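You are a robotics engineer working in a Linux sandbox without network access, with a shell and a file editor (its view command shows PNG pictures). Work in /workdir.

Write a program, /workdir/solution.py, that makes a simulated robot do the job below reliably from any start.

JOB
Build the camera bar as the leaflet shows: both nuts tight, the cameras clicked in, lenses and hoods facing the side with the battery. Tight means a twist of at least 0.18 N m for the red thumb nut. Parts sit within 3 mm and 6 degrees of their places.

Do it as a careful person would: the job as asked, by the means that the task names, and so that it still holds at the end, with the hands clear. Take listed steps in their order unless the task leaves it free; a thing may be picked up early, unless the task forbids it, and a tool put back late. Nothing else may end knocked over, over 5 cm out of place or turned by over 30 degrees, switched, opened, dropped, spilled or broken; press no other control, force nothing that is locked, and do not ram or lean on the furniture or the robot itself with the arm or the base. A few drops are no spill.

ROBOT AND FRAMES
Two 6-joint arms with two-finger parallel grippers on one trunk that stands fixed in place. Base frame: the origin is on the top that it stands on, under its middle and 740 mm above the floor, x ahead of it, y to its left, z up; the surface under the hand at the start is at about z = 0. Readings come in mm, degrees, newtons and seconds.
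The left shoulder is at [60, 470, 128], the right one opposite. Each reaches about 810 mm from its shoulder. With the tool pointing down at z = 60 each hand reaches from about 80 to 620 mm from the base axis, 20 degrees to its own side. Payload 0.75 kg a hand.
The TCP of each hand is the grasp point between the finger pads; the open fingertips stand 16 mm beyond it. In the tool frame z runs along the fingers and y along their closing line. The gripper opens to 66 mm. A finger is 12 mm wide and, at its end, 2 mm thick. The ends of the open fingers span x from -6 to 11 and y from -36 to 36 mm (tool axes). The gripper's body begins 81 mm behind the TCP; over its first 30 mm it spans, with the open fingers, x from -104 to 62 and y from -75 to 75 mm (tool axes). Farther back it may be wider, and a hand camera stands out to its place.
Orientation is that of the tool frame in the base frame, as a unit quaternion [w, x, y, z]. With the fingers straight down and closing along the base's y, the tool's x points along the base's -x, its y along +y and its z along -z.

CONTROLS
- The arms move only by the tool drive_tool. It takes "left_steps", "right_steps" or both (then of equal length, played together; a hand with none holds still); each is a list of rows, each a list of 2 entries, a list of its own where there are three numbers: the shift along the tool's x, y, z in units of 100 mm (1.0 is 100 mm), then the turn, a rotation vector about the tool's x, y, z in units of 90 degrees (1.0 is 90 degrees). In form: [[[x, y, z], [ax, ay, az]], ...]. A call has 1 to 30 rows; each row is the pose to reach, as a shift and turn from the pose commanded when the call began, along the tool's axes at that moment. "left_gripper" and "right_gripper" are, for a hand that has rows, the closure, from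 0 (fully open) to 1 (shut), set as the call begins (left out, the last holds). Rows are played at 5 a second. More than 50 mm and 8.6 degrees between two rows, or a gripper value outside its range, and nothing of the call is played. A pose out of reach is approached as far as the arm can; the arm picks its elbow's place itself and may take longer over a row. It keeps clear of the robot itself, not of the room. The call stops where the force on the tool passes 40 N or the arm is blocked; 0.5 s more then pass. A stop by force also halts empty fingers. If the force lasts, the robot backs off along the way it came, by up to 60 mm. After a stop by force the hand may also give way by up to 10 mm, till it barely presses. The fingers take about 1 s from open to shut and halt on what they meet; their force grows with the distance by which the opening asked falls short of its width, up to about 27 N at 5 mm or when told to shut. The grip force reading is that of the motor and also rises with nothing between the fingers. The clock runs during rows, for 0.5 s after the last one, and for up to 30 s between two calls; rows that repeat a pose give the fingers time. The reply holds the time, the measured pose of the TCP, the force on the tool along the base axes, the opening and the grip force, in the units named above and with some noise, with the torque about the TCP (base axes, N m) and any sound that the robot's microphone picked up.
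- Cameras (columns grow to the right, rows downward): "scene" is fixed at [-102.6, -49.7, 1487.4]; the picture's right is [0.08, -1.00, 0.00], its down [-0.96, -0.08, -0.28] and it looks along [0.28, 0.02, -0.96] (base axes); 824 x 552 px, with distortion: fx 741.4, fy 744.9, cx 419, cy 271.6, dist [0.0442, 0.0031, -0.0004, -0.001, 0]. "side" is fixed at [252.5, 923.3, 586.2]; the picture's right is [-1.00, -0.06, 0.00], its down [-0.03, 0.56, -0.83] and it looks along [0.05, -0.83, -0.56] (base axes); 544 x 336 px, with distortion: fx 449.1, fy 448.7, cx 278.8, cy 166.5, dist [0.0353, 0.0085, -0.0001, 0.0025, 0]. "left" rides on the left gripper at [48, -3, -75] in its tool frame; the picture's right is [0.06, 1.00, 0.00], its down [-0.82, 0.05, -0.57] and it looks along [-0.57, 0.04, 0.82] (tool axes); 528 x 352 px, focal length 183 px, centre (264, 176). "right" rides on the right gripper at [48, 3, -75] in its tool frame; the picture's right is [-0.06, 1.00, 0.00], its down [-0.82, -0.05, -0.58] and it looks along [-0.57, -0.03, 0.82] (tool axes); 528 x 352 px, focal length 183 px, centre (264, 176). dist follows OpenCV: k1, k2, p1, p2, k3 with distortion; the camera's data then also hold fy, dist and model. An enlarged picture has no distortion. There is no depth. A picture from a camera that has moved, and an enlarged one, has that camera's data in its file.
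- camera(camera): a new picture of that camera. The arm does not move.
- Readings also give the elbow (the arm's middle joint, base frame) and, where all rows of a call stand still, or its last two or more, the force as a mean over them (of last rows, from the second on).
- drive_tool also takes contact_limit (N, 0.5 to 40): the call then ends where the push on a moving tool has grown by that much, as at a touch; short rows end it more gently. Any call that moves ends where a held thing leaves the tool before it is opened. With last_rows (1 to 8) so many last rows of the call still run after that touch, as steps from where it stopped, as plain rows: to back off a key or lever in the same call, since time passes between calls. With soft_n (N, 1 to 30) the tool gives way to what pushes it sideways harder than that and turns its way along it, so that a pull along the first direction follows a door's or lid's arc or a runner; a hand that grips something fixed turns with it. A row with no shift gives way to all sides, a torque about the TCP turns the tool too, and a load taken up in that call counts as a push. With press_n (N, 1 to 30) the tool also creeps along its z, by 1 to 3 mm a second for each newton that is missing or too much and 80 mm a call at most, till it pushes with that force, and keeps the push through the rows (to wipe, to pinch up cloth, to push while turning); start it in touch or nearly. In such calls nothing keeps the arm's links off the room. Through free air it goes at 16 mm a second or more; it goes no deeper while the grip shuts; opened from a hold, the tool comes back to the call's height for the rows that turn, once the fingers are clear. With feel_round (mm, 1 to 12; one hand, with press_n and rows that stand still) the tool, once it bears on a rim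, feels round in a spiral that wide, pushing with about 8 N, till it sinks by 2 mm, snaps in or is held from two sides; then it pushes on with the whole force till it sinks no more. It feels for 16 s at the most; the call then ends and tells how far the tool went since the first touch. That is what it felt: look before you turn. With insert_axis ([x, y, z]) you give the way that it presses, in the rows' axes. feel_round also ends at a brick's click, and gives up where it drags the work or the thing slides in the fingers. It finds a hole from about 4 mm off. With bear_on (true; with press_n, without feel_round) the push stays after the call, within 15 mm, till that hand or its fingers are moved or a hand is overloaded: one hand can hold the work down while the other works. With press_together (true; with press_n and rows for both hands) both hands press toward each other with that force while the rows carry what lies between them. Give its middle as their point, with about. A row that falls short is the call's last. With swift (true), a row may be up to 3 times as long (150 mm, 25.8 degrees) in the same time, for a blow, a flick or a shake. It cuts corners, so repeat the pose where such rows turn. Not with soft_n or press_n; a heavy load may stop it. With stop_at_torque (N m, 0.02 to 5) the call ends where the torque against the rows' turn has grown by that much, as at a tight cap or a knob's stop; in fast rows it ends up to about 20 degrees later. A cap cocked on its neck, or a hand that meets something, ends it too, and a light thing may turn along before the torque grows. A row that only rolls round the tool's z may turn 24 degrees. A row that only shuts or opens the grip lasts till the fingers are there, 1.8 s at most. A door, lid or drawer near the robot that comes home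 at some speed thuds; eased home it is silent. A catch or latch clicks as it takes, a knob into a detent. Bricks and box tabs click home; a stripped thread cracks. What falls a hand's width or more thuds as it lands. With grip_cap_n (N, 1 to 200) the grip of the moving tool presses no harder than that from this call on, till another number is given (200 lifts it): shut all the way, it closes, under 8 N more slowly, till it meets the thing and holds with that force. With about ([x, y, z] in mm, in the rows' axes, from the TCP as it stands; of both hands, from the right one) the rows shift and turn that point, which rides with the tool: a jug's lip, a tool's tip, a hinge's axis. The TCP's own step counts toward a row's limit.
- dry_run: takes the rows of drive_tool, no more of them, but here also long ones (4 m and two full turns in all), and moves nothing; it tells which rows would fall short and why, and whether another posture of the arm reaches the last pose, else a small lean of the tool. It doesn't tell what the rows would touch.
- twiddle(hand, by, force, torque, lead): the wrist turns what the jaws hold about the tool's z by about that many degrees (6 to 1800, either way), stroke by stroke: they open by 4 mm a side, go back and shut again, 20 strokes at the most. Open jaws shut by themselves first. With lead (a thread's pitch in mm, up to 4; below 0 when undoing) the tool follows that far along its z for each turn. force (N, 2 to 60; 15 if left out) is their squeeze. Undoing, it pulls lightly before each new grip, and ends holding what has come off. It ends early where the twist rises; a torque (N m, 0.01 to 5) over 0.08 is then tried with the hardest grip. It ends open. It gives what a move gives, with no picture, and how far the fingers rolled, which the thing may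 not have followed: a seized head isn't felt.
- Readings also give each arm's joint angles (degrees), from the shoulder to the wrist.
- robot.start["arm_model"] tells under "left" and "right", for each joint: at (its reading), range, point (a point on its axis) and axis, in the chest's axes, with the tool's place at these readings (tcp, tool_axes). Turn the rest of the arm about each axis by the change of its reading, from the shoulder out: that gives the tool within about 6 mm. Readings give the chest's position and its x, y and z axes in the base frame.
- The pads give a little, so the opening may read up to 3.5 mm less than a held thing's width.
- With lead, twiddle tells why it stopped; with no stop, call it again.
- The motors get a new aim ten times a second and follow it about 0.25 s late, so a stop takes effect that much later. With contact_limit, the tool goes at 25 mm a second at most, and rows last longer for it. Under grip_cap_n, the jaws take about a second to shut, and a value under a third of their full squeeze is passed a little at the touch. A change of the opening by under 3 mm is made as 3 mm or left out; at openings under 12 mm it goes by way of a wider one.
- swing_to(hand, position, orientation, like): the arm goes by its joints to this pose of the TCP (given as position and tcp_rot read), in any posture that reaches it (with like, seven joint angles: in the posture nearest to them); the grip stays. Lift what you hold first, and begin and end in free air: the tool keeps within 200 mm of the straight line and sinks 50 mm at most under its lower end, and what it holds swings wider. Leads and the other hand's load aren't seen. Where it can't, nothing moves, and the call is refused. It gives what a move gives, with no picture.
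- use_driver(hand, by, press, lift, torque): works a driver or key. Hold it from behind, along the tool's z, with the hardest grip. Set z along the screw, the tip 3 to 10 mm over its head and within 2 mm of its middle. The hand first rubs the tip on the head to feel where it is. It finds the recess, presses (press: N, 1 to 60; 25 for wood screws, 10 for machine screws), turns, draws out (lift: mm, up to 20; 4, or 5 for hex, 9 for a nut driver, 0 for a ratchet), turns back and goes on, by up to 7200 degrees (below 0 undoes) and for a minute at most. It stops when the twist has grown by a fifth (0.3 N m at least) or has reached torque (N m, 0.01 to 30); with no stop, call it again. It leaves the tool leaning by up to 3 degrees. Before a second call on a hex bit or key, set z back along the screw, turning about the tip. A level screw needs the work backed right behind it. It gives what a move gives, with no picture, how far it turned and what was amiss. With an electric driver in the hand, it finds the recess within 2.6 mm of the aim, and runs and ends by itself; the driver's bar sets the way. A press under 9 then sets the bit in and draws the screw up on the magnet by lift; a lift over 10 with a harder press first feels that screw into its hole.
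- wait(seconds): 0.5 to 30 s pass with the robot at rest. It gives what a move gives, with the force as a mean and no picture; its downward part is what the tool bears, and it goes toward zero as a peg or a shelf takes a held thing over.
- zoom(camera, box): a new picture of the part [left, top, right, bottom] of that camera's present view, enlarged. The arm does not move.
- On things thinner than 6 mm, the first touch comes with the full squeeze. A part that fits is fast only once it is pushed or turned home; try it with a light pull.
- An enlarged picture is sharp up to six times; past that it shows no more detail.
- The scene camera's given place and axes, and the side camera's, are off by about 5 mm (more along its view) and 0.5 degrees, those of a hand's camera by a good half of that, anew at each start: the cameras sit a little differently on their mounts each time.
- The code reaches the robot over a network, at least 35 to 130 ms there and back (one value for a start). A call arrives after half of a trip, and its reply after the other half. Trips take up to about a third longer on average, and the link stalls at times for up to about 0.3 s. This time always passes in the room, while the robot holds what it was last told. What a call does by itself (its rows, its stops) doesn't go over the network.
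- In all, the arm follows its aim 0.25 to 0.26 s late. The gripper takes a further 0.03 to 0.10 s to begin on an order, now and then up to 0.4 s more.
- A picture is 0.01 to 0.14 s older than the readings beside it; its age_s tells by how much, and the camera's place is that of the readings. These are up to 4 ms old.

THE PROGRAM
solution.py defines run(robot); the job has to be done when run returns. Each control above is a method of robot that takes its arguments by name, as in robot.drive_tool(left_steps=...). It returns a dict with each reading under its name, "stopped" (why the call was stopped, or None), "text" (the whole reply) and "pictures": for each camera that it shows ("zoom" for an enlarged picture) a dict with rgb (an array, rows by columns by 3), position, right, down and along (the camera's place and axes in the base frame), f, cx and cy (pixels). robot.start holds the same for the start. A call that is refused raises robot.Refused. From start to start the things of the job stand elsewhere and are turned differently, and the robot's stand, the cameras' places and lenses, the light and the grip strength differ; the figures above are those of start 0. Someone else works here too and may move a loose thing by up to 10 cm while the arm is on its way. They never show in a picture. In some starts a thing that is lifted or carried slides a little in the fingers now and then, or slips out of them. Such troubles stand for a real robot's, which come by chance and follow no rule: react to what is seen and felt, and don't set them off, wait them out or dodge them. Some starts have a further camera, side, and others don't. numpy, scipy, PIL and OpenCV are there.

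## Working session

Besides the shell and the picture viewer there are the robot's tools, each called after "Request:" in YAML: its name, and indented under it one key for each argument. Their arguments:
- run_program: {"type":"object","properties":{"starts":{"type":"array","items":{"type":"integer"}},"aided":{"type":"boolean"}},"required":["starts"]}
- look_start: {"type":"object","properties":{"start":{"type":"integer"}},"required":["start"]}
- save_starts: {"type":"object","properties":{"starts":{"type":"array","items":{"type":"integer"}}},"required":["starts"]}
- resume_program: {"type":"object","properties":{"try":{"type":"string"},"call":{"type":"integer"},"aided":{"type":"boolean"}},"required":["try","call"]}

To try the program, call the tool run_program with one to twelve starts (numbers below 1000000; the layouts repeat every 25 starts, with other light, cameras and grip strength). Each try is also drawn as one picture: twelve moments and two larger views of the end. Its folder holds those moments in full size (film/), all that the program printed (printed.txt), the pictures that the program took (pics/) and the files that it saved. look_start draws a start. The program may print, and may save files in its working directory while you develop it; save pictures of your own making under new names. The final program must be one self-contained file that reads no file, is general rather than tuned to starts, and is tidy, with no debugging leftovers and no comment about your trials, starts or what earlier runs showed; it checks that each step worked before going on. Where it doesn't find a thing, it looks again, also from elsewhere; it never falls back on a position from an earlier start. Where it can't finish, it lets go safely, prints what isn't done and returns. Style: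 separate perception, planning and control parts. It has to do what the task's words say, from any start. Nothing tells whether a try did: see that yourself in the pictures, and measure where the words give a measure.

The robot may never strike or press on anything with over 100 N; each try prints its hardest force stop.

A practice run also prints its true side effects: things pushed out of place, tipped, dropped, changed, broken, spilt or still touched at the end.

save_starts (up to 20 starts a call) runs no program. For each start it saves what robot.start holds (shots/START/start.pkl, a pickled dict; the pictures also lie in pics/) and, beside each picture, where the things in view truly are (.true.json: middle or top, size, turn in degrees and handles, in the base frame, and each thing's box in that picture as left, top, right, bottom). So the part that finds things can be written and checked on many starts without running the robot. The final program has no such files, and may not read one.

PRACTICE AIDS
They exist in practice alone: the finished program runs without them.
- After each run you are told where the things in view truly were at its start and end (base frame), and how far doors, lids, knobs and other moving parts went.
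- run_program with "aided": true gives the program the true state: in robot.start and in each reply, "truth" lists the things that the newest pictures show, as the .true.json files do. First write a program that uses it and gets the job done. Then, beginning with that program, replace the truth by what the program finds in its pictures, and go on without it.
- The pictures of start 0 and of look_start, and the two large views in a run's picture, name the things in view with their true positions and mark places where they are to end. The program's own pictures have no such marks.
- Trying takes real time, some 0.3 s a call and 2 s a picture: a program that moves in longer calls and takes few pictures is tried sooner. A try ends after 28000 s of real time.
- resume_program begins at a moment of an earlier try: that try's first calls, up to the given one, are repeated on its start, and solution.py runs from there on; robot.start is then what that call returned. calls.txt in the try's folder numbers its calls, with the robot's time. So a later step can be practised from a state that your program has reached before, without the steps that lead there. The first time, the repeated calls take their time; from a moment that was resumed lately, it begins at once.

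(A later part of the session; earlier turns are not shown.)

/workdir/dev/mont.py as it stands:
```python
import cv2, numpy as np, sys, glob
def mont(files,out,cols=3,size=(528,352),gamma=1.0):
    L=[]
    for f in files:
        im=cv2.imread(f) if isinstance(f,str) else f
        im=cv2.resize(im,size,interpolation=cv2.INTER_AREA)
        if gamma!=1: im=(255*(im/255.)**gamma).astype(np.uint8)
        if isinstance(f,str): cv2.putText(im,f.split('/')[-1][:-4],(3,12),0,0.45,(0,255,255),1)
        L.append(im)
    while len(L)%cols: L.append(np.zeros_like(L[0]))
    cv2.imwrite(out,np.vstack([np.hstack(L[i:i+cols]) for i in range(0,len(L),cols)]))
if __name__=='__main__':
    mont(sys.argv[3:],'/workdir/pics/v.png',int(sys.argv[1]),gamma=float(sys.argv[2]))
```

Request:
run_program:
  starts: [300,304,306,307,308,309,310,312]

```text
start 300: the program ran to its end; ended at 2637 s after 1554 calls; force stops 0; side effects: none; picture: runs/056_start300/film.png
truly, at the start (base frame, mm): camera bar foot middle [366.0, -39.0, 20.0], turned 3.0 degrees; upright middle [390.0, 415.0, 67.0], turned -90.0 degrees; upright middle [390.0, 350.0, 67.0], turned -90.0 degrees; camera rail middle [462.0, 315.0, 15.0], turned -90.0 degrees; camera cradle middle [155.0, -170.0, 10.0], turned -108.0 degrees; sun hood middle [443.0, -368.0, 18.0], turned 163.0 degrees; camera cradle middle [178.0, 39.0, 10.0], turned 30.0 degrees; sun hood middle [365.0, -295.0, 18.0], turned -90.0 degrees; camera cradle middle [261.0, -346.0, 14.0], turned -54.0 degrees; sun hood middle [397.0, -213.0, 18.0], turned 68.0 degrees; bar battery middle [294.0, 369.0, 36.0], turned -87.0 degrees; green recorder middle [54.0, 295.0, 14.0], turned -101.0 degrees; red thumb nut middle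 [352.0, 271.0, 12.0], turned 79.0 degrees; red thumb nut middle [240.0, 237.0, 12.0], turned -105.0 degrees; bar camera middle [580.0, -296.0, 14.0], turned -4.0 degrees; bar camera middle [187.0, -322.0, 14.0], turned 164.0 degrees
truly, at the end (base frame, mm): camera bar foot middle [366.0, -39.0, 20.0], turned 3.0 degrees; upright middle [309.0, -6.0, 77.0], turned 2.0 degrees; upright middle [420.0, -1.0, 77.0], turned -89.0 degrees; camera rail middle [364.0, -3.0, 124.0], turned -177.0 degrees; camera cradle middle [254.0, -8.0, 136.0], turned 1.0 degrees; sun hood middle [253.0, -15.0, 189.0], turned 1.0 degrees; camera cradle middle [364.0, -3.0, 136.0], turned 2.0 degrees; sun hood middle [365.0, -10.0, 189.0], turned 2.0 degrees; camera cradle middle [473.0, 2.0, 136.0], turned -178.0 degrees; sun hood middle [473.0, -5.0, 189.0], turned 2.0 degrees; bar battery middle [307.0, -72.0, 53.0], turned 92.0 degrees; green recorder middle [427.0, -65.0, 28.0], turned 3.0 degrees; red thumb nut middle [309.0, -6.0, 133.0], turned 171.0 degrees; red thumb nut middle [420.0, -1.0, 133.0], turned -3.0 degrees; bar camera middle [473.0, 2.0, 168.0], turned 3.0 degrees; bar camera middle [254.0, -8.0, 168.0], turned 1.0 degrees
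Trying again: sabotage.
Trying again: sabotage.
Trying again: sabotage.
Trying again: sabotage.
Trying again: the cradle is not where it was.
Trying again: sabotage.
Trying again: sabotage.
Trying again: sabotage.
Trying again: sabotage.
Trying again: no battery can be taken as things lie.
Trying again: no battery can be taken as things lie.
Trying again: no battery can be taken as things lie.
Trying again: no battery can be taken as things lie.
Trying again: no battery can be taken as things lie.
Trying again: no battery can be taken as things lie.
Trying again: no battery can be taken as things lie.
Trying again: no battery can be taken as things lie.
Trying again: no battery can be taken as things lie.
Trying again: no battery can be taken as things lie.
Trying again: no battery can be taken as things lie.
Stopped: no try has worked. Not built in: battery.

start 304: the program ran to its end; ended at 3155 s after 1609 calls; force stops 0; side effects: none; picture: runs/056_start304/film.png
truly, at the start (base frame, mm): camera bar foot middle [291.0, -58.0, 20.0], turned -157.0 degrees; upright middle [350.0, 389.0, 67.0], turned -88.0 degrees; upright middle [353.0, 324.0, 67.0], turned -88.0 degrees; camera rail middle [426.0, 292.0, 15.0], turned -88.0 degrees; camera cradle middle [391.0, -574.0, 10.0], turned -86.0 degrees; sun hood middle [342.0, -235.0, 18.0], turned -72.0 degrees; camera cradle middle [534.0, -306.0, 10.0], turned 9.0 degrees; sun hood middle [358.0, -329.0, 18.0], turned -91.0 degrees; camera cradle middle [201.0, -566.0, 10.0], turned 52.0 degrees; sun hood middle [375.0, -426.0, 18.0], turned -54.0 degrees; bar battery middle [251.0, 308.0, 36.0], turned 92.0 degrees; green recorder middle [182.0, 108.0, 14.0], turned -22.0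 degrees; red thumb nut middle [363.0, 273.0, 12.0], turned 2.0 degrees; red thumb nut middle [467.0, 63.0, 8.0], turned -68.0 degrees; bar camera middle [491.0, -555.0, 14.0], turned 164.0 degrees; bar camera middle [260.0, -345.0, 18.0], turned 66.0 degrees
truly, at the end (base frame, mm): camera bar foot middle [291.0, -57.0, 20.0], turned -157.0 degrees; upright middle [254.0, -112.0, 77.0], turned -158.0 degrees; upright middle [356.0, -68.0, 77.0], turned -157.0 degrees; camera rail middle [305.0, -91.0, 124.0], turned -157.0 degrees; camera cradle middle [406.0, -47.0, 136.0], turned 24.0 degrees; sun hood middle [202.0, -127.0, 189.0], turned -157.0 degrees; camera cradle middle [305.0, -91.0, 136.0], turned 24.0 degrees; sun hood middle [403.0, -40.0, 189.0], turned -157.0 degrees; camera cradle middle [204.0, -135.0, 136.0], turned -157.0 degrees; sun hood middle [303.0, -85.0, 189.0], turned -157.0 degrees; bar battery middle [335.0, -6.0, 46.0], turned -67.0 degrees; green recorder middle [224.0, -55.0, 28.0], turned 23.0 degrees; red thumb nut middle [254.0, -112.0, 133.0], turned -33.0 degrees; red thumb nut middle [356.0, -68.0, 133.0], turned 175.0 degrees; bar camera middle [406.0, -47.0, 168.0], turned -157.0 degrees; bar camera middle [305.0, -91.0, 168.0], turned -157.0 degrees
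Trying again: the camera could not be used as it was held.
Trying again: sabotage.
Trying again: sabotage.
Trying again: sabotage.
Trying again: the nut is not where it was.
Trying again: the fingers did not shut on the nut.
Trying again: sabotage.
Trying again: sabotage.
Trying again: the camera does not go in.
Trying again: sabotage.
Trying again: sabotage.
Trying again: sabotage.

start 306: the program ran to its end; ended at 2087 s after 1178 calls; force stops 0; side effects: none; picture: runs/056_start306/film.png
truly, at the start (base frame, mm): camera bar foot middle [289.0, 34.0, 20.0], turned -19.0 degrees; upright middle [390.0, 415.0, 67.0], turned -90.0 degrees; upright middle [390.0, 350.0, 67.0], turned -90.0 degrees; camera rail middle [462.0, 315.0, 15.0], turned -90.0 degrees; camera cradle middle [442.0, -388.0, 14.0], turned 81.0 degrees; sun hood middle [360.0, -215.0, 18.0], turned 116.0 degrees; camera cradle middle [87.0, -180.0, 10.0], turned 31.0 degrees; sun hood middle [365.0, -295.0, 18.0], turned -90.0 degrees; camera cradle middle [66.0, -280.0, 10.0], turned 92.0 degrees; sun hood middle [264.0, -349.0, 18.0], turned -155.0 degrees; bar battery middle [133.0, 305.0, 32.0], turned -40.0 degrees; green recorder middle [282.0, 269.0, 18.0], turned -141.0 degrees; red thumb nut middle [390.0, 275.0, 12.0], turned -90.0 degrees; red thumb nut middle [346.0, 425.0, 12.0], turned 64.0 degrees; bar camera middle [276.0, -193.0, 18.0], turned -177.0 degrees; bar camera middle [370.0, -114.0, 14.0], turned 91.0 degrees
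truly, at the end (base frame, mm): camera bar foot middle [289.0, 34.0, 20.0], turned -19.0 degrees; upright middle [248.0, 86.0, 77.0], turned -20.0 degrees; upright middle [353.0, 49.0, 77.0], turned -111.0 degrees; camera rail middle [300.0, 68.0, 124.0], turned -19.0 degrees; camera cradle middle [300.0, 69.0, 136.0], turned 161.0 degrees; sun hood middle [297.0, 62.0, 189.0], turned -19.0 degrees; camera cradle middle [196.0, 105.0, 136.0], turned -20.0 degrees; sun hood middle [402.0, 25.0, 189.0], turned -20.0 degrees; camera cradle middle [404.0, 32.0, 136.0], turned 160.0 degrees; sun hood middle [194.0, 99.0, 189.0], turned -20.0 degrees; bar battery middle [222.0, 27.0, 47.0], turned 71.0 degrees; green recorder middle [336.0, -13.0, 28.0], turned 160.0 degrees; red thumb nut middle [353.0, 49.0, 133.0], turned 179.0 degrees; red thumb nut middle [248.0, 86.0, 133.0], turned -126.0 degrees; bar camera middle [404.0, 32.0, 168.0], turned -19.0 degrees; bar camera middle [300.0, 69.0, 168.0], turned -19.0 degrees
Trying again: sabotage.
Trying again: sabotage.
Trying again: sabotage.
Trying again: sabotage.
Trying again: sabotage.
Trying again: sabotage.
Trying again: sabotage.
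Trying again: sabotage.

start 307: the program ran to its end; ended at 2217 s after 1247 calls; force stops 1, the hardest at 48 N; side effects: none; picture: runs/056_start307/film.png
truly, at the start (base frame, mm): camera bar foot middle [335.0, 10.0, 20.0], turned -90.0 degrees; upright middle [370.0, 431.0, 67.0], turned -87.0 degrees; upright middle [373.0, 366.0, 67.0], turned -87.0 degrees; camera rail middle [447.0, 335.0, 15.0], turned -87.0 degrees; camera cradle middle [56.0, -250.0, 10.0], turned 99.0 degrees; sun hood middle [260.0, -255.0, 18.0], turned -115.0 degrees; camera cradle middle [550.0, -298.0, 10.0], turned 11.0 degrees; sun hood middle [365.0, -295.0, 18.0], turned -90.0 degrees; camera cradle middle [294.0, -357.0, 14.0], turned 5.0 degrees; sun hood middle [669.0, -272.0, 14.0], turned 136.0 degrees; bar battery middle [135.0, 43.0, 32.0], turned 1.0 degrees; green recorder middle [279.0, 255.0, 18.0], turned -87.0 degrees; red thumb nut middle [344.0, 316.0, 12.0], turned -132.0 degrees; red thumb nut middle [441.0, 113.0, 8.0], turned 5.0 degrees; bar camera middle [452.0, 17.0, 14.0], turned 139.0 degrees; bar camera middle [390.0, -526.0, 14.0], turned 88.0 degrees
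truly, at the end (base frame, mm): camera bar foot middle [335.0, 10.0, 20.0], turned -90.0 degrees; upright middle [371.0, 66.0, 77.0], turned 178.0 degrees; upright middle [371.0, -46.0, 77.0], turned 178.0 degrees; camera rail middle [371.0, 10.0, 124.0], turned 91.0 degrees; camera cradle middle [370.0, 119.0, 136.0], turned -89.0 degrees; sun hood middle [363.0, 10.0, 189.0], turned -90.0 degrees; camera cradle middle [371.0, 10.0, 136.0], turned 91.0 degrees; sun hood middle [362.0, 120.0, 189.0], turned -89.0 degrees; camera cradle middle [372.0, -100.0, 136.0], turned -89.0 degrees; sun hood middle [364.0, -100.0, 189.0], turned -90.0 degrees; bar battery middle [306.0, 70.0, 46.0], turned 0.0 degrees; green recorder middle [307.0, -50.0, 28.0], turned 89.0 degrees; red thumb nut middle [371.0, 66.0, 133.0], turned 47.0 degrees; red thumb nut middle [371.0, -46.0, 133.0], turned 43.0 degrees; bar camera middle [371.0, 10.0, 168.0], turned -89.0 degrees; bar camera middle [372.0, -100.0, 168.0], turned -90.0 degrees
Trying again: the right hand was stopped (stopped in row 7 (right hand): the force on the tool passed its limit at 48 N (the readings are from after the stop); the commanded pose is now the measured one).
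Trying again: sabotage.
Trying again: sabotage.
Trying again: the nut is not where it was.
Trying again: sabotage.
Trying again: sabotage.
Trying again: sabotage.
Trying again: sabotage.
Trying again: sabotage.
Trying again: sabotage.

start 308: the program ran to its end; ended at 1893 s after 1060 calls; force stops 0; side effects: none; picture: runs/056_start308/film.png
truly, at the start (base frame, mm): camera bar foot middle [309.0, -8.0, 20.0], turned 177.0 degrees; upright middle [340.0, 415.0, 67.0], turned -90.0 degrees; upright middle [340.0, 350.0, 67.0], turned -90.0 degrees; camera rail middle [412.0, 315.0, 15.0], turned -90.0 degrees; camera cradle middle [220.0, -203.0, 14.0], turned -90.0 degrees; sun hood middle [308.0, -192.0, 18.0], turned 163.0 degrees; camera cradle middle [219.0, -395.0, 14.0], turned -59.0 degrees; sun hood middle [303.0, -332.0, 18.0], turned -157.0 degrees; camera cradle middle [119.0, -143.0, 10.0], turned 63.0 degrees; sun hood middle [385.0, -317.0, 18.0], turned 105.0 degrees; bar battery middle [318.0, 536.0, 32.0], turned -40.0 degrees; green recorder middle [304.0, 251.0, 18.0], turned 43.0 degrees; red thumb nut middle [266.0, 342.0, 12.0], turned 36.0 degrees; red thumb nut middle [131.0, 57.0, 8.0], turned -166.0 degrees; bar camera middle [214.0, -296.0, 18.0], turned 40.0 degrees; bar camera middle [423.0, -516.0, 14.0], turned -32.0 degrees
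truly, at the end (base frame, mm): camera bar foot middle [309.0, -8.0, 20.0], turned 177.0 degrees; upright middle [363.0, -47.0, 77.0], turned -94.0 degrees; upright middle [251.0, -41.0, 77.0], turned -95.0 degrees; camera rail middle [307.0, -44.0, 124.0], turned -3.0 degrees; camera cradle middle [417.0, -50.0, 136.0], turned -3.0 degrees; sun hood middle [197.0, -31.0, 189.0], turned 177.0 degrees; camera cradle middle [197.0, -38.0, 136.0], turned -3.0 degrees; sun hood middle [308.0, -37.0, 189.0], turned 177.0 degrees; camera cradle middle [307.0, -44.0, 136.0], turned -3.0 degrees; sun hood middle [417.0, -43.0, 189.0], turned 176.0 degrees; bar battery middle [371.0, 19.0, 46.0], turned -93.0 degrees; green recorder middle [251.0, 23.0, 28.0], turned -3.0 degrees; red thumb nut middle [251.0, -41.0, 133.0], turned -165.0 degrees; red thumb nut middle [363.0, -47.0, 133.0], turned -23.0 degrees; bar camera middle [197.0, -38.0, 168.0], turned 177.0 degrees; bar camera middle [307.0, -44.0, 168.0], turned 177.0 degrees
Trying again: sabotage.
Trying again: sabotage.
Trying again: sabotage.
Trying again: sabotage.
Trying again: sabotage.
Trying again: sabotage.
Trying again: the hood is not as it was.
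Trying again: sabotage.
Trying again: sabotage.

start 309: the program ran to its end; ended at 1826 s after 1075 calls; force stops 0; side effects: none; picture: runs/056_start309/film.png
truly, at the start (base frame, mm): camera bar foot middle [243.0, 49.0, 20.0], turned -173.0 degrees; upright middle [340.0, 415.0, 67.0], turned -90.0 degrees; upright middle [340.0, 350.0, 67.0], turned -90.0 degrees; camera rail middle [412.0, 315.0, 15.0], turned -90.0 degrees; camera cradle middle [291.0, -214.0, 14.0], turned 92.0 degrees; sun hood middle [220.0, -524.0, 14.0], turned 99.0 degrees; camera cradle middle [398.0, -236.0, 14.0], turned -115.0 degrees; sun hood middle [348.0, -355.0, 18.0], turned 59.0 degrees; camera cradle middle [281.0, -380.0, 14.0], turned 89.0 degrees; sun hood middle [111.0, -291.0, 14.0], turned 24.0 degrees; bar battery middle [264.0, 377.0, 36.0], turned -111.0 degrees; green recorder middle [203.0, 250.0, 18.0], turned -92.0 degrees; red thumb nut middle [280.0, 270.0, 12.0], turned 17.0 degrees; red thumb nut middle [326.0, 519.0, 8.0], turned -85.0 degrees; bar camera middle [537.0, -347.0, 14.0], turned 118.0 degrees; bar camera middle [516.0, -257.0, 14.0], turned 60.0 degrees
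truly, at the end (base frame, mm): camera bar foot middle [243.0, 49.0, 20.0], turned -173.0 degrees; upright middle [303.0, 21.0, 77.0], turned 95.0 degrees; upright middle [192.0, 6.0, 77.0], turned -175.0 degrees; camera rail middle [248.0, 13.0, 124.0], turned -172.0 degrees; camera cradle middle [357.0, 28.0, 136.0], turned 8.0 degrees; sun hood middle [247.0, -301.0, 18.0], turned -151.0 degrees; camera cradle middle [139.0, -1.0, 136.0], turned -172.0 degrees; sun hood middle [348.0, -355.0, 18.0], turned 59.0 degrees; camera cradle middle [248.0, 13.0, 136.0], turned -172.0 degrees; sun hood middle [111.0, -291.0, 14.0], turned 24.0 degrees; bar battery middle [264.0, 377.0, 36.0], turned -111.0 degrees; green recorder middle [203.0, 250.0, 18.0], turned -92.0 degrees; red thumb nut middle [303.0, 21.0, 133.0], turned -49.0 degrees; red thumb nut middle [192.0, 6.0, 133.0], turned 172.0 degrees; bar camera middle [248.0, 13.0, 168.0], turned -173.0 degrees; bar camera middle [357.0, 28.0, 168.0], turned -172.0 degrees
Trying again: sabotage.
Trying again: sabotage.
Trying again: sabotage.
Trying again: sabotage.
Trying again: sabotage.
Trying again: the camera is not where it was.
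Trying again: the camera cannot be taken as it lies.
Trying again: no camera can be taken as things lie.
Trying again: no camera can be taken as things lie.
Trying again: no camera can be taken as things lie.
Trying again: no camera can be taken as things lie.
Trying again: no camera can be taken as things lie.
Trying again: no camera can be taken as things lie.
Trying again: no camera can be taken as things lie.
Trying again: no camera can be taken as things lie.
Trying again: no camera can be taken as things lie.
Trying again: no camera can be taken as things lie.
Trying again: no camera can be taken as things lie.
Stopped: no try has worked. Not built in: camera, hood, hood, hood, recorder, battery.

start 310: the program ran to its end; ended at 1901 s after 1144 calls; force stops 0; side effects: none; picture: runs/056_start310/film.png
truly, at the start (base frame, mm): camera bar foot middle [313.0, -44.0, 20.0], turned -89.0 degrees; upright middle [390.0, 365.0, 67.0], turned -90.0 degrees; upright middle [390.0, 300.0, 67.0], turned -90.0 degrees; camera rail middle [462.0, 265.0, 15.0], turned -90.0 degrees; camera cradle middle [448.0, -158.0, 10.0], turned 16.0 degrees; sun hood middle [147.0, -34.0, 14.0], turned -58.0 degrees; camera cradle middle [534.0, -422.0, 10.0], turned 28.0 degrees; sun hood middle [365.0, -345.0, 18.0], turned -90.0 degrees; camera cradle middle [50.0, -163.0, 10.0], turned -118.0 degrees; sun hood middle [273.0, -306.0, 18.0], turned -51.0 degrees; bar battery middle [596.0, 244.0, 32.0], turned 171.0 degrees; green recorder middle [308.0, 205.0, 18.0], turned 157.0 degrees; red thumb nut middle [319.0, 312.0, 12.0], turned 21.0 degrees; red thumb nut middle [457.0, 4.0, 8.0], turned 40.0 degrees; bar camera middle [388.0,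 -241.0, 18.0], turned -102.0 degrees; bar camera middle [455.0, -383.0, 18.0], turned 114.0 degrees
truly, at the end (base frame, mm): camera bar foot middle [313.0, -44.0, 20.0], turned -89.0 degrees; upright middle [350.0, -100.0, 77.0], turned -1.0 degrees; upright middle [348.0, 12.0, 77.0], turned 89.0 degrees; camera rail middle [350.0, -44.0, 124.0], turned 91.0 degrees; camera cradle middle [350.0, -44.0, 136.0], turned 91.0 degrees; sun hood middle [341.0, 67.0, 189.0], turned -90.0 degrees; camera cradle middle [352.0, -154.0, 136.0], turned -89.0 degrees; sun hood middle [344.0, -154.0, 189.0], turned -89.0 degrees; camera cradle middle [348.0, 66.0, 136.0], turned 91.0 degrees; sun hood middle [342.0, -45.0, 189.0], turned -89.0 degrees; bar battery middle [283.0, 15.0, 46.0], turned 1.0 degrees; green recorder middle [286.0, -105.0, 28.0], turned 91.0 degrees; red thumb nut middle [348.0, 12.0, 133.0], turned -96.0 degrees; red thumb nut middle [350.0, -100.0, 133.0], turned -104.0 degrees; bar camera middle [352.0, -154.0, 168.0], turned -89.0 degrees; bar camera middle [350.0, -44.0, 168.0], turned -89.0 degrees
Trying again: sabotage.
Trying again: sabotage.
Trying again: sabotage.
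Trying again: sabotage.
Trying again: the right arm was stopped on its way (stopped in row 6 (right hand): the held thing left the tool; the commanded pose is now the measured one).
Trying again: sabotage.
Trying again: sabotage.
Trying again: sabotage.
Trying again: sabotage.

start 312: the program ran to its end; ended at 1876 s after 1085 calls; force stops 0; side effects: none; picture: runs/056_start312/film.png
truly, at the start (base frame, mm): camera bar foot middle [335.0, 10.0, 20.0], turned -90.0 degrees; upright middle [363.0, 429.0, 67.0], turned -90.0 degrees; upright middle [363.0, 364.0, 67.0], turned -90.0 degrees; camera rail middle [436.0, 330.0, 15.0], turned -90.0 degrees; camera cradle middle [190.0, -305.0, 10.0], turned -66.0 degrees; sun hood middle [191.0, 10.0, 14.0], turned -71.0 degrees; camera cradle middle [278.0, -377.0, 14.0], turned -54.0 degrees; sun hood middle [365.0, -295.0, 18.0], turned -90.0 degrees; camera cradle middle [165.0, -170.0, 10.0], turned 14.0 degrees; sun hood middle [385.0, -486.0, 14.0], turned -95.0 degrees; bar battery middle [284.0, 414.0, 36.0], turned 168.0 degrees; green recorder middle [78.0, 122.0, 14.0], turned 5.0 degrees; red thumb nut middle [338.0, 273.0, 12.0], turned 171.0 degrees; red thumb nut middle [592.0, 314.0, 8.0], turned 133.0 degrees; bar camera middle [370.0, -195.0, 18.0], turned -44.0 degrees; bar camera middle [462.0, -24.0, 14.0], turned 78.0 degrees
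truly, at the end (base frame, mm): camera bar foot middle [335.0, 10.0, 20.0], turned -90.0 degrees; upright middle [371.0, -46.0, 77.0], turned 178.0 degrees; upright middle [371.0, 66.0, 77.0], turned -2.0 degrees; camera rail middle [372.0, 10.0, 124.0], turned 90.0 degrees; camera cradle middle [372.0, -100.0, 136.0], turned 90.0 degrees; sun hood middle [363.0, 120.0, 189.0], turned -91.0 degrees; camera cradle middle [371.0, 10.0, 136.0], turned -90.0 degrees; sun hood middle [364.0, 9.0, 189.0], turned -90.0 degrees; camera cradle middle [371.0, 120.0, 136.0], turned 90.0 degrees; sun hood middle [364.0, -101.0, 189.0], turned -90.0 degrees; bar battery middle [306.0, 70.0, 46.0], turned 0.0 degrees; green recorder middle [307.0, -50.0, 28.0], turned -90.0 degrees; red thumb nut middle [371.0, 66.0, 133.0], turned 6.0 degrees; red thumb nut middle [371.0, -46.0, 133.0], turned 62.0 degrees; bar camera middle [372.0, -100.0, 168.0], turned -90.0 degrees; bar camera middle [371.0, 10.0, 168.0], turned -90.0 degrees
Trying again: sabotage.
Trying again: sabotage.
Trying again: sabotage.
Trying again: sabotage.
Trying again: sabotage.
Trying again: sabotage.
Trying again: sabotage.
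Trying again: sabotage.
```

```bash
cd /workdir && echo == 307; grep -n -B28 -A14 -m1 MISHAP runs/056_start307/log.txt | cut -c1-190; echo == 309; awk '/SABOTAGE camera/{f=1} f' runs/056_start309/log.txt | grep -v "settle\|refine\|review" | cut -c1-170 | head -120
```

```text
== 307
55- 117   found cradle 1.02 [57.39 -251.24 10.01] [0 0 1]
56- 117   found cradle 0.95 [295.87 -357.92 14.01] [0 -0 1]
57- 117   found camera 1.10 [391.88 -526.93 14.01] [0 1 0]
58- 117   found camera 1.05 [484.09 -464.91 31] [0 -0 1]
59- 117   found camera 1.05 [454.17 16.92 13.98] [0 1 0]
60- 117   found upright 1.04 [371.12 429.98 67] [-0 -0 1]
61- 117   found upright 1.02 [374.91 364.93 67] [-0 -0 1]
62- 117   found battery 0.86 [135.73 42.49 31.99] [0 0 1]
63- 117    lenses [-0.01 -0 -0.01]
64- 117    lenses [-0.01 -0.01 -0]
65- 117    lenses [-0.01 -0.01 -0]
66- 117    lenses [-0.01 -0.01 -0.01]
67- 117    label [0.5 0.51] [0.25 0.24]
68- 117 == checkpoint upright sim 199 s, real 213 s, cpu 21 s
69- 117   plan camera [391.88 -526.93 14.01] right cost 12.6 relay tilt 4/4 end [99 -140 14] w 62
70- 117   travel right [-6 1 113 -5 66 -91] 3
71- 121   inspect camera 0.84 98.71 [0.05 -0.32 -0.46 -0.27 0.06 -0.03]
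72- 121    lenses [-0.02 -0.05 -0.07]
73- 121    lenses [-0.33 -0.02 -0.02]
74- 121    neighbour tray 0.60 68.94 [-5.95 -1.43 -0.59 -0.29 0.14 1.07]
75- 121    neighbour camera 0.58 3.95 [-0.36 -0.44 -0.01 0.01 0.01 -0.03]
76- 121   plan camera [391.94 -527.27 13.52] right cost 12.7 relay tilt 5/4 end [99 -140 14] w 62
77- 124   inspect camera 0.85 98.84 [0.22 0.23 -0.11 -0.08 0.02 -0.03]
78- 124    lenses [-0.03 -0.33 -0.28]
79- 124    lenses [-0.22 -0.03 -0]
80- 124    neighbour tray 0.58 74.46 [-3.72 2.29 0.27 0.15 -0.02 -1.36]
81- 124    neighbour camera 0.64 5.50 [-0.38 -0.5 -0.02 0.01 0.01 -0.04]
82- 125     ! drive_tool stopped in row 7 (right hand): the force on the tool passed its limit at 48 N (the readings are from after the stop); the commanded pose is now the measured one []
83: 125 MISHAP the right hand was stopped (stopped in row 7 (right hand): the force on the tool passed its limit at 48 N (the readings are from after the stop); the commanded pose is now the
84- 127   travel right [8 -5 35 0 30 0] 3
85- 141   review build 0.80 [-0.08 -0.27 0.08 0.04 0.05 0.07]
86- 141   review battery 0.85
87- 141   review rail 0.99
88- 141   review camera 1.05
89- 141   review hood 1.11
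90- 141   review cradle 0.96
91- 141   review nut 1.08
92- 141   review hood 1.08
93- 141   review hood 0.99
94- 141   review camera 1.10
95- 141   review camera 1.05
96- 141   review cradle 1.07
97- 141   review cradle 1.02
== 309
 711 SABOTAGE camera
 711 MISHAP sabotage 
 715   travel right [8 -5 35 0 30 0] 2
 729 == checkpoint camera sim 1294 s, real 1583 s, cpu 176 s
 729   travel left [-37 8 73 -32 84 -15] 2
 733   build 0.72 269.83 [0.42 -1.41 -1.14 -0.2 0.16 0.09]
 733   seat 0.48 50.39 [0.44 -1.02 -7.63 1.03 2.75 -2.41]
 733   plan camera [357.04 25.35 166.99] left cost 0.3 last tilt 4/6 end [358 28 136] w 52
 733   travel left [-55 39 30 -2 106 27] 2
 737   inspect camera 0.66 66.62 [-1.92 4.89 -3.49 -15.83 -6.84 0.48]
 737   reconsidered True 0.66 13.97 0.47 1.44 [-0 -0 1]
 737   reconsidered False 0.66 13.97 0.73 17.28 [0 -0.3 0.96]
 737    colour [-0.06 0.04 -1.3]
 737 MISHAP the camera is not where it was 
 739   travel left [-8 -5 35 0 30 0] 2
 753   found camera 1.09 [428.06 22.48 20.66] [-0.1 1 0.1]
 753 == checkpoint camera sim 1321 s, real 1624 s, cpu 187 s
 753   plan camera [327.95 -80.14 14.83] right cost 5.0 last tilt 44/43 end [357 29 137] w 52
 753   plan camera [537.21 -347.49 14.02] right cost 8.3 relay tilt 0/0 end [314 -213 18] w 52
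 753   plan camera [428.06 22.48 20.66] right cost 17.9 relay tilt 15/14 end [314 -213 18] w 52
 753   travel right [35 7 123 65 40 76] 2
 757   inspect camera 0.81 92.40 [0.32 -0.96 1.24 0.23 -0.05 0.02]
 757    lenses [-0 0 -0]
 757    lenses [0 -0 -0.01]
 757    neighbour tray 0.81 26.28 [0.01 1.14 -0.16 0.07 -0.11 -0.24]
 757   plan camera [328.28 -81.1 15.11] right cost 5.2 last tilt 45/43 end [357 29 137] w 52
 760   inspect camera 0.83 92.95 [-0.07 0.18 0.93 0.09 -0.04 0.01]
 760    lenses [-0 -0 -0]
 760    lenses [-0.01 -0 -0.01]
 760    neighbour tray 0.71 21.63 [0 0.73 -0 -0.1 0 -0.22]
 762   grip 51.00 52.00 [0.93 0.32 1.36 0.04 -0.13 -0.04]
 765   held 0.84 85.70 [1.62 -0.13 0.28 -0.24 -0.13 -0]
 765    lenses [-0.01 -0 -0.03]
 765    lenses [-0.01 -0.03 -0.01]
 765   travel right [59 16 87 93 59 -90] 3
 769   shown 0.84 [-2.57 1.95 6.22 -0.16 -0.26 -0.1]
 769    lenses [2.14 2.13 2.14]
 769    lenses [-0.02 -0 0.02]
 769   plan camera [189.1 82.27 318.36] right cost 3.1 last tilt -/43 end [357 29 137] w 52
 769   travel right [49 24 72 38 58 -63] 2
 771 == checkpoint over camera sim 1383 s, real 1709 s, cpu 216 s
 773   held 0.85 64.74 [0.11 -0.11 -0.26 0.12 0.23 -0.09]
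 773   build 0.76 323.83 [0.61 1.22 0.1 0.82 -0.23 0.41]
 773   line up 3.73 1.80
 776   held 0.84 64.72 [-0.02 0.02 0.04 -0.02 -0.05 0.02]
 776   build 0.78 308.95 [-0.16 -0.54 -0.18 -0.24 -0.02 0.06]
 776   line up 0.32 0.45
 778   landed [0 0] [1.47 -2.07 -6.88] [1 1.3 3.3]
 781   held 0.81 40.90 [0.06 0.01 -0.04 0.02 0.23 0.02]
 781   build 0.73 300.38 [0.35 0.08 -0.09 -0.25 0.1 -0.04]
 781   down [0.4 -0.24 1.3 0.97 -0.17 -0.01] [2.7 2 12]
 782   pressed 16 [0.3 0.55 -0.49 1.08 -0.36 -0.23] [0.7 -1.1 17.5]
 783     ! drive_tool None ['heard: snap']
 783   pressed 24 [0.76 1.62 -1.74 2.25 -0.15 -0.58] [-0.4 -3.1 25.9]
 784   eased [0.5 -1.27 -1.45 0.66 -0.24 -0.37] [-3.3 -2.4 2.7]
 785   synced True [359.84 21.06 174.27] [-2.1 -0.3 -0.6]
 787   drawn back 1 [-1.01 -1.76 -2.13 -0.49 -0.27 0.41]
 787 == checkpoint camera sim 1404 s, real 1751 s, cpu 218 s
 787   plan camera [537.21 -347.49 14.02] right cost 8.0 relay tilt 0/0 end [121 -140 14] w 52
 787   plan camera [428.06 22.48 20.66] right cost 17.7 relay tilt 21/22 end [157 -84 14] w 52
 787   travel right [15 29 72 -0 79 -13] 3
 791   inspect camera 0.82 91.32 [1.16 1.98 2.35 0.15 -0.18 0.23]
 791    lenses [-0.05 -0.01 -0.05]
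 791    lenses [0.21 -0.23 -0.09]
 791    neighbour tray 0.71 34.20 [-0.6 1.09 0.07 0.08 -0 -0.6]
 791   plan camera [538.3 -345.39 16.48] right cost 8.3 relay tilt 0/0 end [121 -140 14] w 52
 794   inspect camera 0.83 91.49 [0.13 -0.29 2.32 0.13 -0.21 0.04]
 794    lenses [-0.48 -0.05 -0.27]
 794    lenses [-0.12 -0.02 -0.23]
 794    neighbour tray 0.65 26.54 [0.64 -0.01 0.02 0 -0.05 0.07]
 798   grip 51.00 52.00 [0.5 0.26 0.77 -0.24 -0.08 0.13]
 801   held 0.84 88.06 [-0.14 -0.29 -0.53 0.14 0.21 0.04]
 801    lenses [0 -0.68 -0.05]
 801    lenses [-0.03 -0.06 -0.02]
 801   travel right [49 -5 76 95 53 40] 3
 804   shown 0.85 [-2.17 3.42 4.86 -0.07 -0.23 0.09]
 804    lenses [2.48 2.32 2.36]
 804    lenses [-0.21 -0.01 0.2]
 804   plan camera [217.34 -39.79 586.79] right cost 7.8 relay tilt -/0 end [121 -140 14] w 52
 804   travel right [85 4 119 -0 56 -95] 4
 809   held 0.84 83.09 [-4.57 -0.07 0.84 -0.11 1.63 -0.12]
 809    lenses [-0.11 -0.01 -0.01]
 809    lenses [-0.01 -0.04 -0.07]
 813   drawn back 0 [1.52 0.51 3.29 0.62 0.08 0.51]
 815   inspect camera 0.85 90.98 [-2.24 -0.26 0.92 -0.07 0.12 0.02]
 815    lenses [-0.04 -0 -0]
 815    lenses [-0.05 -0.21 -0]
 815    neighbour tray 0.00 0.00 [-0.01 -0 -0.04 -0 0.05 0]
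 815   plan camera [87.78 -139.64 14.99] right cost 4.8 last tilt 51/37 end [248 15 137] w 52
 815   travel right [122 21 110 -43 85 139] 4
 820   inspect camera 0.76 85.15 [1.27 0.09 0.29 0.13 1.43 0.26]
 820    neighbour tray 0.68 47.90 [-2.07 -1.82 -1.01 0.08 -0.05 1.1]
 820   plan camera [89.06 -139.69 15.07] right cost 4.8 last tilt 50/37 end [248 15 137] w 52
 823   inspect camera 0.75 89.77 [-1.58 -0.1 0.81 -0.01 -0.3 -0.1]
 823    neighbour tray 0.63 22.93 [-0.49 -0.34 0.57 -0.21 0.14 0.48]
 827   grip 51.00 52.00 [0.3 -0.31 -0.3 -0.66 0.02 0.05]
 830   held 0.74 106.54 [-1.13 0.35 -0.25 -0.8 -1.81 -0.26]
 830   travel right [59 12 90 32 51 126] 4
 832 == checkpoint over camera sim 1504 s, real 1869 s, cpu 244 s
 834   held 0.86 128.06 [1.64 -0.19 1.02 0.37 1.95 0.04]
 834   build 0.74 289.07 [0.22 -0.46 -1.06 0.34 0.19 0.58]
 834   line up 2.07 1.05
 838   landed [0 0] [-0.2 -0.78 -5.18] [1 3.1 3.8]
 841   held 0.86 119.26 [0.17 -0.41 0.24 0.23 0.26 0.11]
 841   build 0.77 386.07 [-0.33 0.16 -0.01 0.34 -0.42 -0.2]
 841   down [0.17 -0.02 3.05 0.49 -0.22 -0.38] [4.6 8.3 5]
 842   pressed 16 [0.14 1.1 -1.02 2.17 -0.52 -0.47] [0.6 1.8 15]
 843     ! drive_tool None ['heard: snap']
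 843   pressed 24 [0.23 2.56 -2.41 2.77 -0.36 -0.77] [-0.1 0.6 26.5]
 844   eased [-0.24 -0.84 -2.58 1.77 -0.55 -0.6] [-0.4 2.7 2.8]
 845   synced True [249.62 5.74 175.06] [-1.5 -0.1 -3.2]
 847   drawn back 1 [0.1 -2.26 -2.31 -0.54 -0 0.1]
 847 == checkpoint camera sim 1525 s, real 1911 s, cpu 246 s
 847   plan camera [428.06 22.48 20.66] right cost 17.9 relay tilt 21/22 end [234 -53 14] w 52
 847   travel right [48 42 57 14 65 107] 3
 851   inspect camera 0.86 73.56 [2.06 -1.65 -3.77 4.81 -1.29 1.1]
 851   reconsidered True 0.86 30.15 0.86 30.15 [0 1 0]
 851   reconsidered False 0.86 30.15 0.86 30.16 [0 1 -0.01]
 851    colour [-0.01 -0.02 0.92]
 851    own edges 0.84 38.60
```

```bash
cd /workdir && awk '$1>=851 && $1<=900' runs/056_start309/log.txt | grep -v "settle\|refine\|review" | cut -c1-170 | head -30; python3 dev/mont.py 3 1 runs/056_start307/dbg/0121_see.jpg runs/056_start307/dbg/0124_see.jpg runs/056_start309/dbg/0733_seat.jpg runs/056_start309/dbg/0737_see.jpg runs/056_start309/dbg/0851_see.jpg $(ls runs/056_start300/dbg/*see.jpg | tail -1); grep -A1 "^125 " runs/056_start307/replies.txt | cut -c1-1200;  grep -A1 "^124 " runs/056_start307/replies.txt | cut -c1-700
```

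```text
 851   inspect camera 0.86 73.56 [2.06 -1.65 -3.77 4.81 -1.29 1.1]
 851   reconsidered True 0.86 30.15 0.86 30.15 [0 1 0]
 851   reconsidered False 0.86 30.15 0.86 30.16 [0 1 -0.01]
 851    colour [-0.01 -0.02 0.92]
 851    own edges 0.84 38.60
 851    lenses [-0.26 -0.06 0.05]
 851    lenses [0.29 -0 -0.1]
 851   plan camera [430.69 20.99 14.72] None
 851 MISHAP the camera cannot be taken as it lies 
 853   travel right [8 -5 35 0 30 0] 2
 867   absent? True
 867   absent? True
 867 == checkpoint camera sim 1556 s, real 1958 s, cpu 264 s
 867   plan camera [430.69 20.99 14.72] None
 867   travel left [-32 23 81 -36 68 2] 2
 871   inspect camera 0.85 62.47 [-0.63 0.45 0.44 -0.13 0.01 -0.04]
 871   reconsidered True 0.85 24.85 0.85 24.85 [-0 1 0]
 871   reconsidered False 0.85 24.85 0.84 25.01 [0 1 -0]
 871    colour [-0.01 -0.03 0.68]
 871    own edges 0.83 38.06
 871    lenses [-0.27 -0.03 -0]
 871    lenses [-0.01 0 -0.07]
 871   plan camera [430.04 21.43 14.51] None
 871 MISHAP no camera can be taken as things lie 
 873   travel left [-8 -5 35 0 30 0] 2
 887   absent? True
 887   absent? True
 887 == checkpoint camera sim 1580 s, real 1989 s, cpu 271 s
 887   plan camera [430.04 21.43 14.51] None
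 887   travel left [-32 23 81 -36 68 2] 2
125 drive_tool {} 
    time: 233.4 | left_position: [414.0, 422.4, 790.9] | left_tcp_rot: [0.863, 0.031, 0.5, -0.064] | left_wrist_force: [0.4, 0.3, 0.4] | left_ft_torque: [0.02, 0.03, 0.01] | left_width: 66.0 | left_finger_force: 0.1 | left_joint angles: [7.5, -4.9, 0.0, 35.0, 0.4, 30.1, 0.5] | left_elbow: [93.1, 466.1, 431.9] | right_position: [393.4, -523.6, 42.5] | right_tcp_rot: [-0.018, -0.698, 0.715, -0.023] | right_wrist_force: [-0.5, 0.6, -0.3] | right_ft_torque: [-0.05, -0.17, 0.03] | right_width: 66.0 | right_finger_force: 0.0 | right_joint angles: [-7.2, 6.4, 0.0, 119.9, -4.1, 52.9, -93.4] | right_elbow: [152.0, -482.0, 419.1] | right joints allow a turn about the tool's z of: [260.0, -80.0] | chest position: [-0.1, 0.0, 128.0] | chest axes: [[1.0, 0.0, 0.0], [0.0, 1.0, 0.0], [0.0, 0.0, 1.0]] | stops so far: 1, the hardest at 48 N | stopped in row 7 (right hand): the force on the tool passed its limit at 48 N (the readings are from after the stop); the commanded pose is now the measured one
124 zoom {'camera': 'right', 'box': [161, 62, 359, 194]} 
    2.67 times; it has an f, cx and cy of its own
```

View /workdir/pics/v.png

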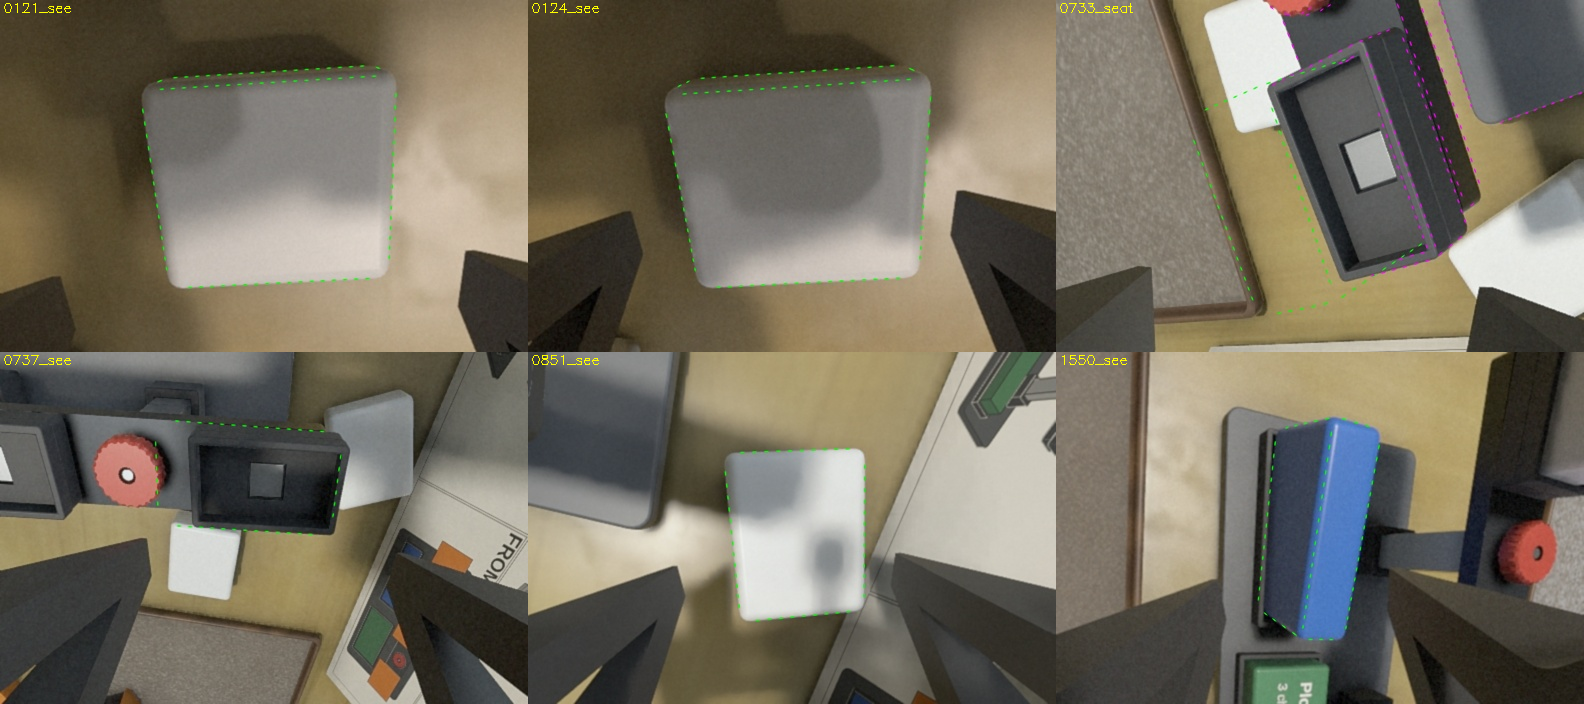

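View /workdir/runs/056_start309/film.png

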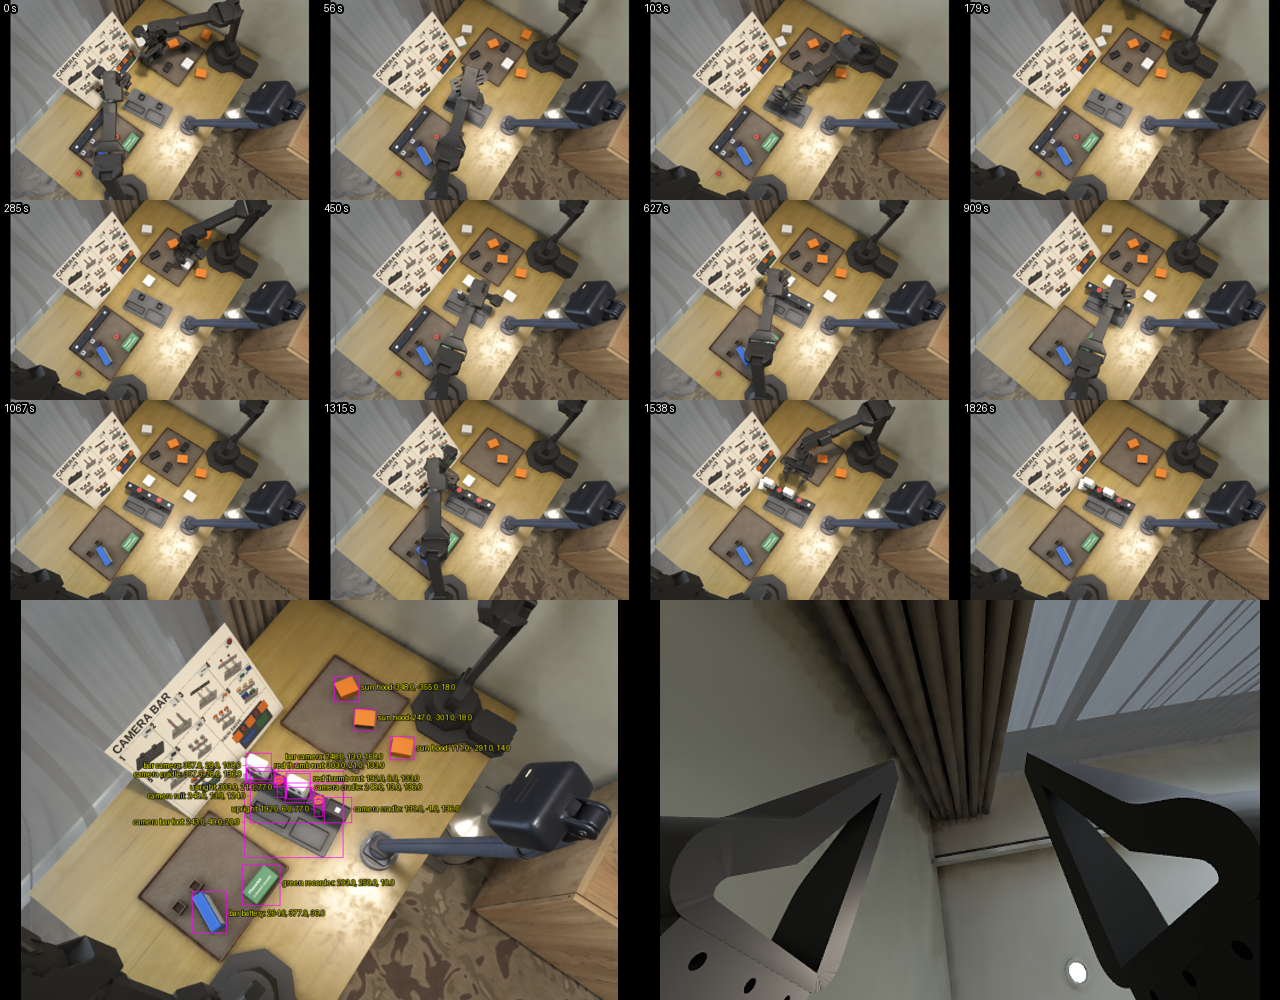

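```bash
cd /workdir && cat dev/landings.py; for f in runs/04[1-9]_start*/printed.txt runs/05[0-6]_start*/printed.txt; do cat $f; done | sed 's/row [0-9]*//; s/(right hand)//; s/(left hand)//; s/right/X/; s/left arm/X arm/; s/left hand/X hand/' | cut -c1-110 | sort | uniq -c | sort -rn | head -50
```

```text
import re,glob,numpy as np,collections,sys
S=collections.defaultdict(list)
for d in sorted(sum([glob.glob(p) for p in sys.argv[1:]],[])):
    L=open(d+'/log.txt').read().split('\n'); kind=None; n=0; last=-9
    for l in L:
        m=re.search(r'checkpoint over (\w+)',l)
        if m: kind=m.group(1); n=0
        m=re.search(r'(\d+)\s+landed \[(.*?)\] \[(.*?)\]',l)
        if m:
            v=np.array(m.group(3).split(),float); c=int(m.group(1))
            if c!=last+1: n+=1
            last=c
            if v[2]<-3: S[kind].append(n); n=0
        if 'does not go in' in l: S[kind].append(99); n=0
for k,v in S.items(): print(k,len(v),sorted(collections.Counter(v).items()))
     72 Trying again: sabotage.
     33 Trying again: no battery can be taken as things lie.
     22 Trying again: no recorder can be taken as things lie.
     12 Trying again: the X arm was stopped on its way (stopped in  : the held thing left the tool; the commanded pose
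     11 Trying again: no camera can be taken as things lie.
      9 Trying again: the camera does not click in.
      8 Trying again: the battery does not sit X.
      8 Trying again: no rail can be taken as things lie.
      7 Trying again: the fingers did not shut on the rail.
      7 Trying again: the X hand was stopped (stopped in  : the held thing left the tool; the commanded pose is now th
      6 Trying again: the nut does not go in.
      5 Trying again: the upX is not where it was.
      5 Trying again: the nut is not where it was.
      5 Trying again: the camera is not where it was.
      4 Trying again: the hood is not where it was.
      4 Trying again: the cradle is not where it was.
      3 Trying again: the hood is not as it was.
      3 Trying again: the hood has slid in the hand.
      3 Trying again: the fingers did not shut on the nut.
      3 Trying again: the camera could not be used as it was held.
      3 Stopped: no try has worked. Not built in: battery.
      2 Trying again: the recorder cannot be taken as it lies.
      2 Trying again: the hood does not sit X.
      2 Trying again: the fingers did not shut on the recorder.
      2 Trying again: the fingers did not shut on the hood.
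      2 Trying again: the X arm was stopped on its way (stopped in  : the force on the tool passed its limit at 40 N (
      2 Stopped: no try has worked. Not built in: recorder, battery.
      2 Stopped: no try has worked. Not built in: rail, nut, nut, cradle, cradle, cradle, camera, camera, camera, hood
      2 Stopped: no try has worked. Not built in: camera, hood, hood, hood, recorder, battery.
      1 Trying again: the upX cannot be taken as it lies.
      1 Trying again: the recorder does not sit X.
      1 Trying again: the rail does not go down.
      1 Trying again: the rail cannot be taken as it lies.
      1 Trying again: the nut has slid in the hand.
      1 Trying again: the nut could not be used as it was held.
      1 Trying again: the hand does not get to the cradle.
      1 Trying again: the hand does not get to the camera.
      1 Trying again: the cradle could not be used as it was held.
      1 Trying again: the camera does not go in.
      1 Trying again: the camera cannot be taken as it lies.
      1 Trying again: the X hand was stopped (stopped in  : the force on the tool passed its limit at 48 N (the readin
      1 Trying again: the X hand does not come back.
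      1 Trying again: the X arm has not arrived.
      1 Trying again: no upX can be taken as things lie.
      1 Stopped: the cameras could not be calibrated on the foot. Not built in: upX, upright, rail, nut, nut, cradle, 
      1 Stopped: the X arm has not arrived. Not built in: upX, rail, nut, nut, cradle, cradle, cradle, camera, camera,
```

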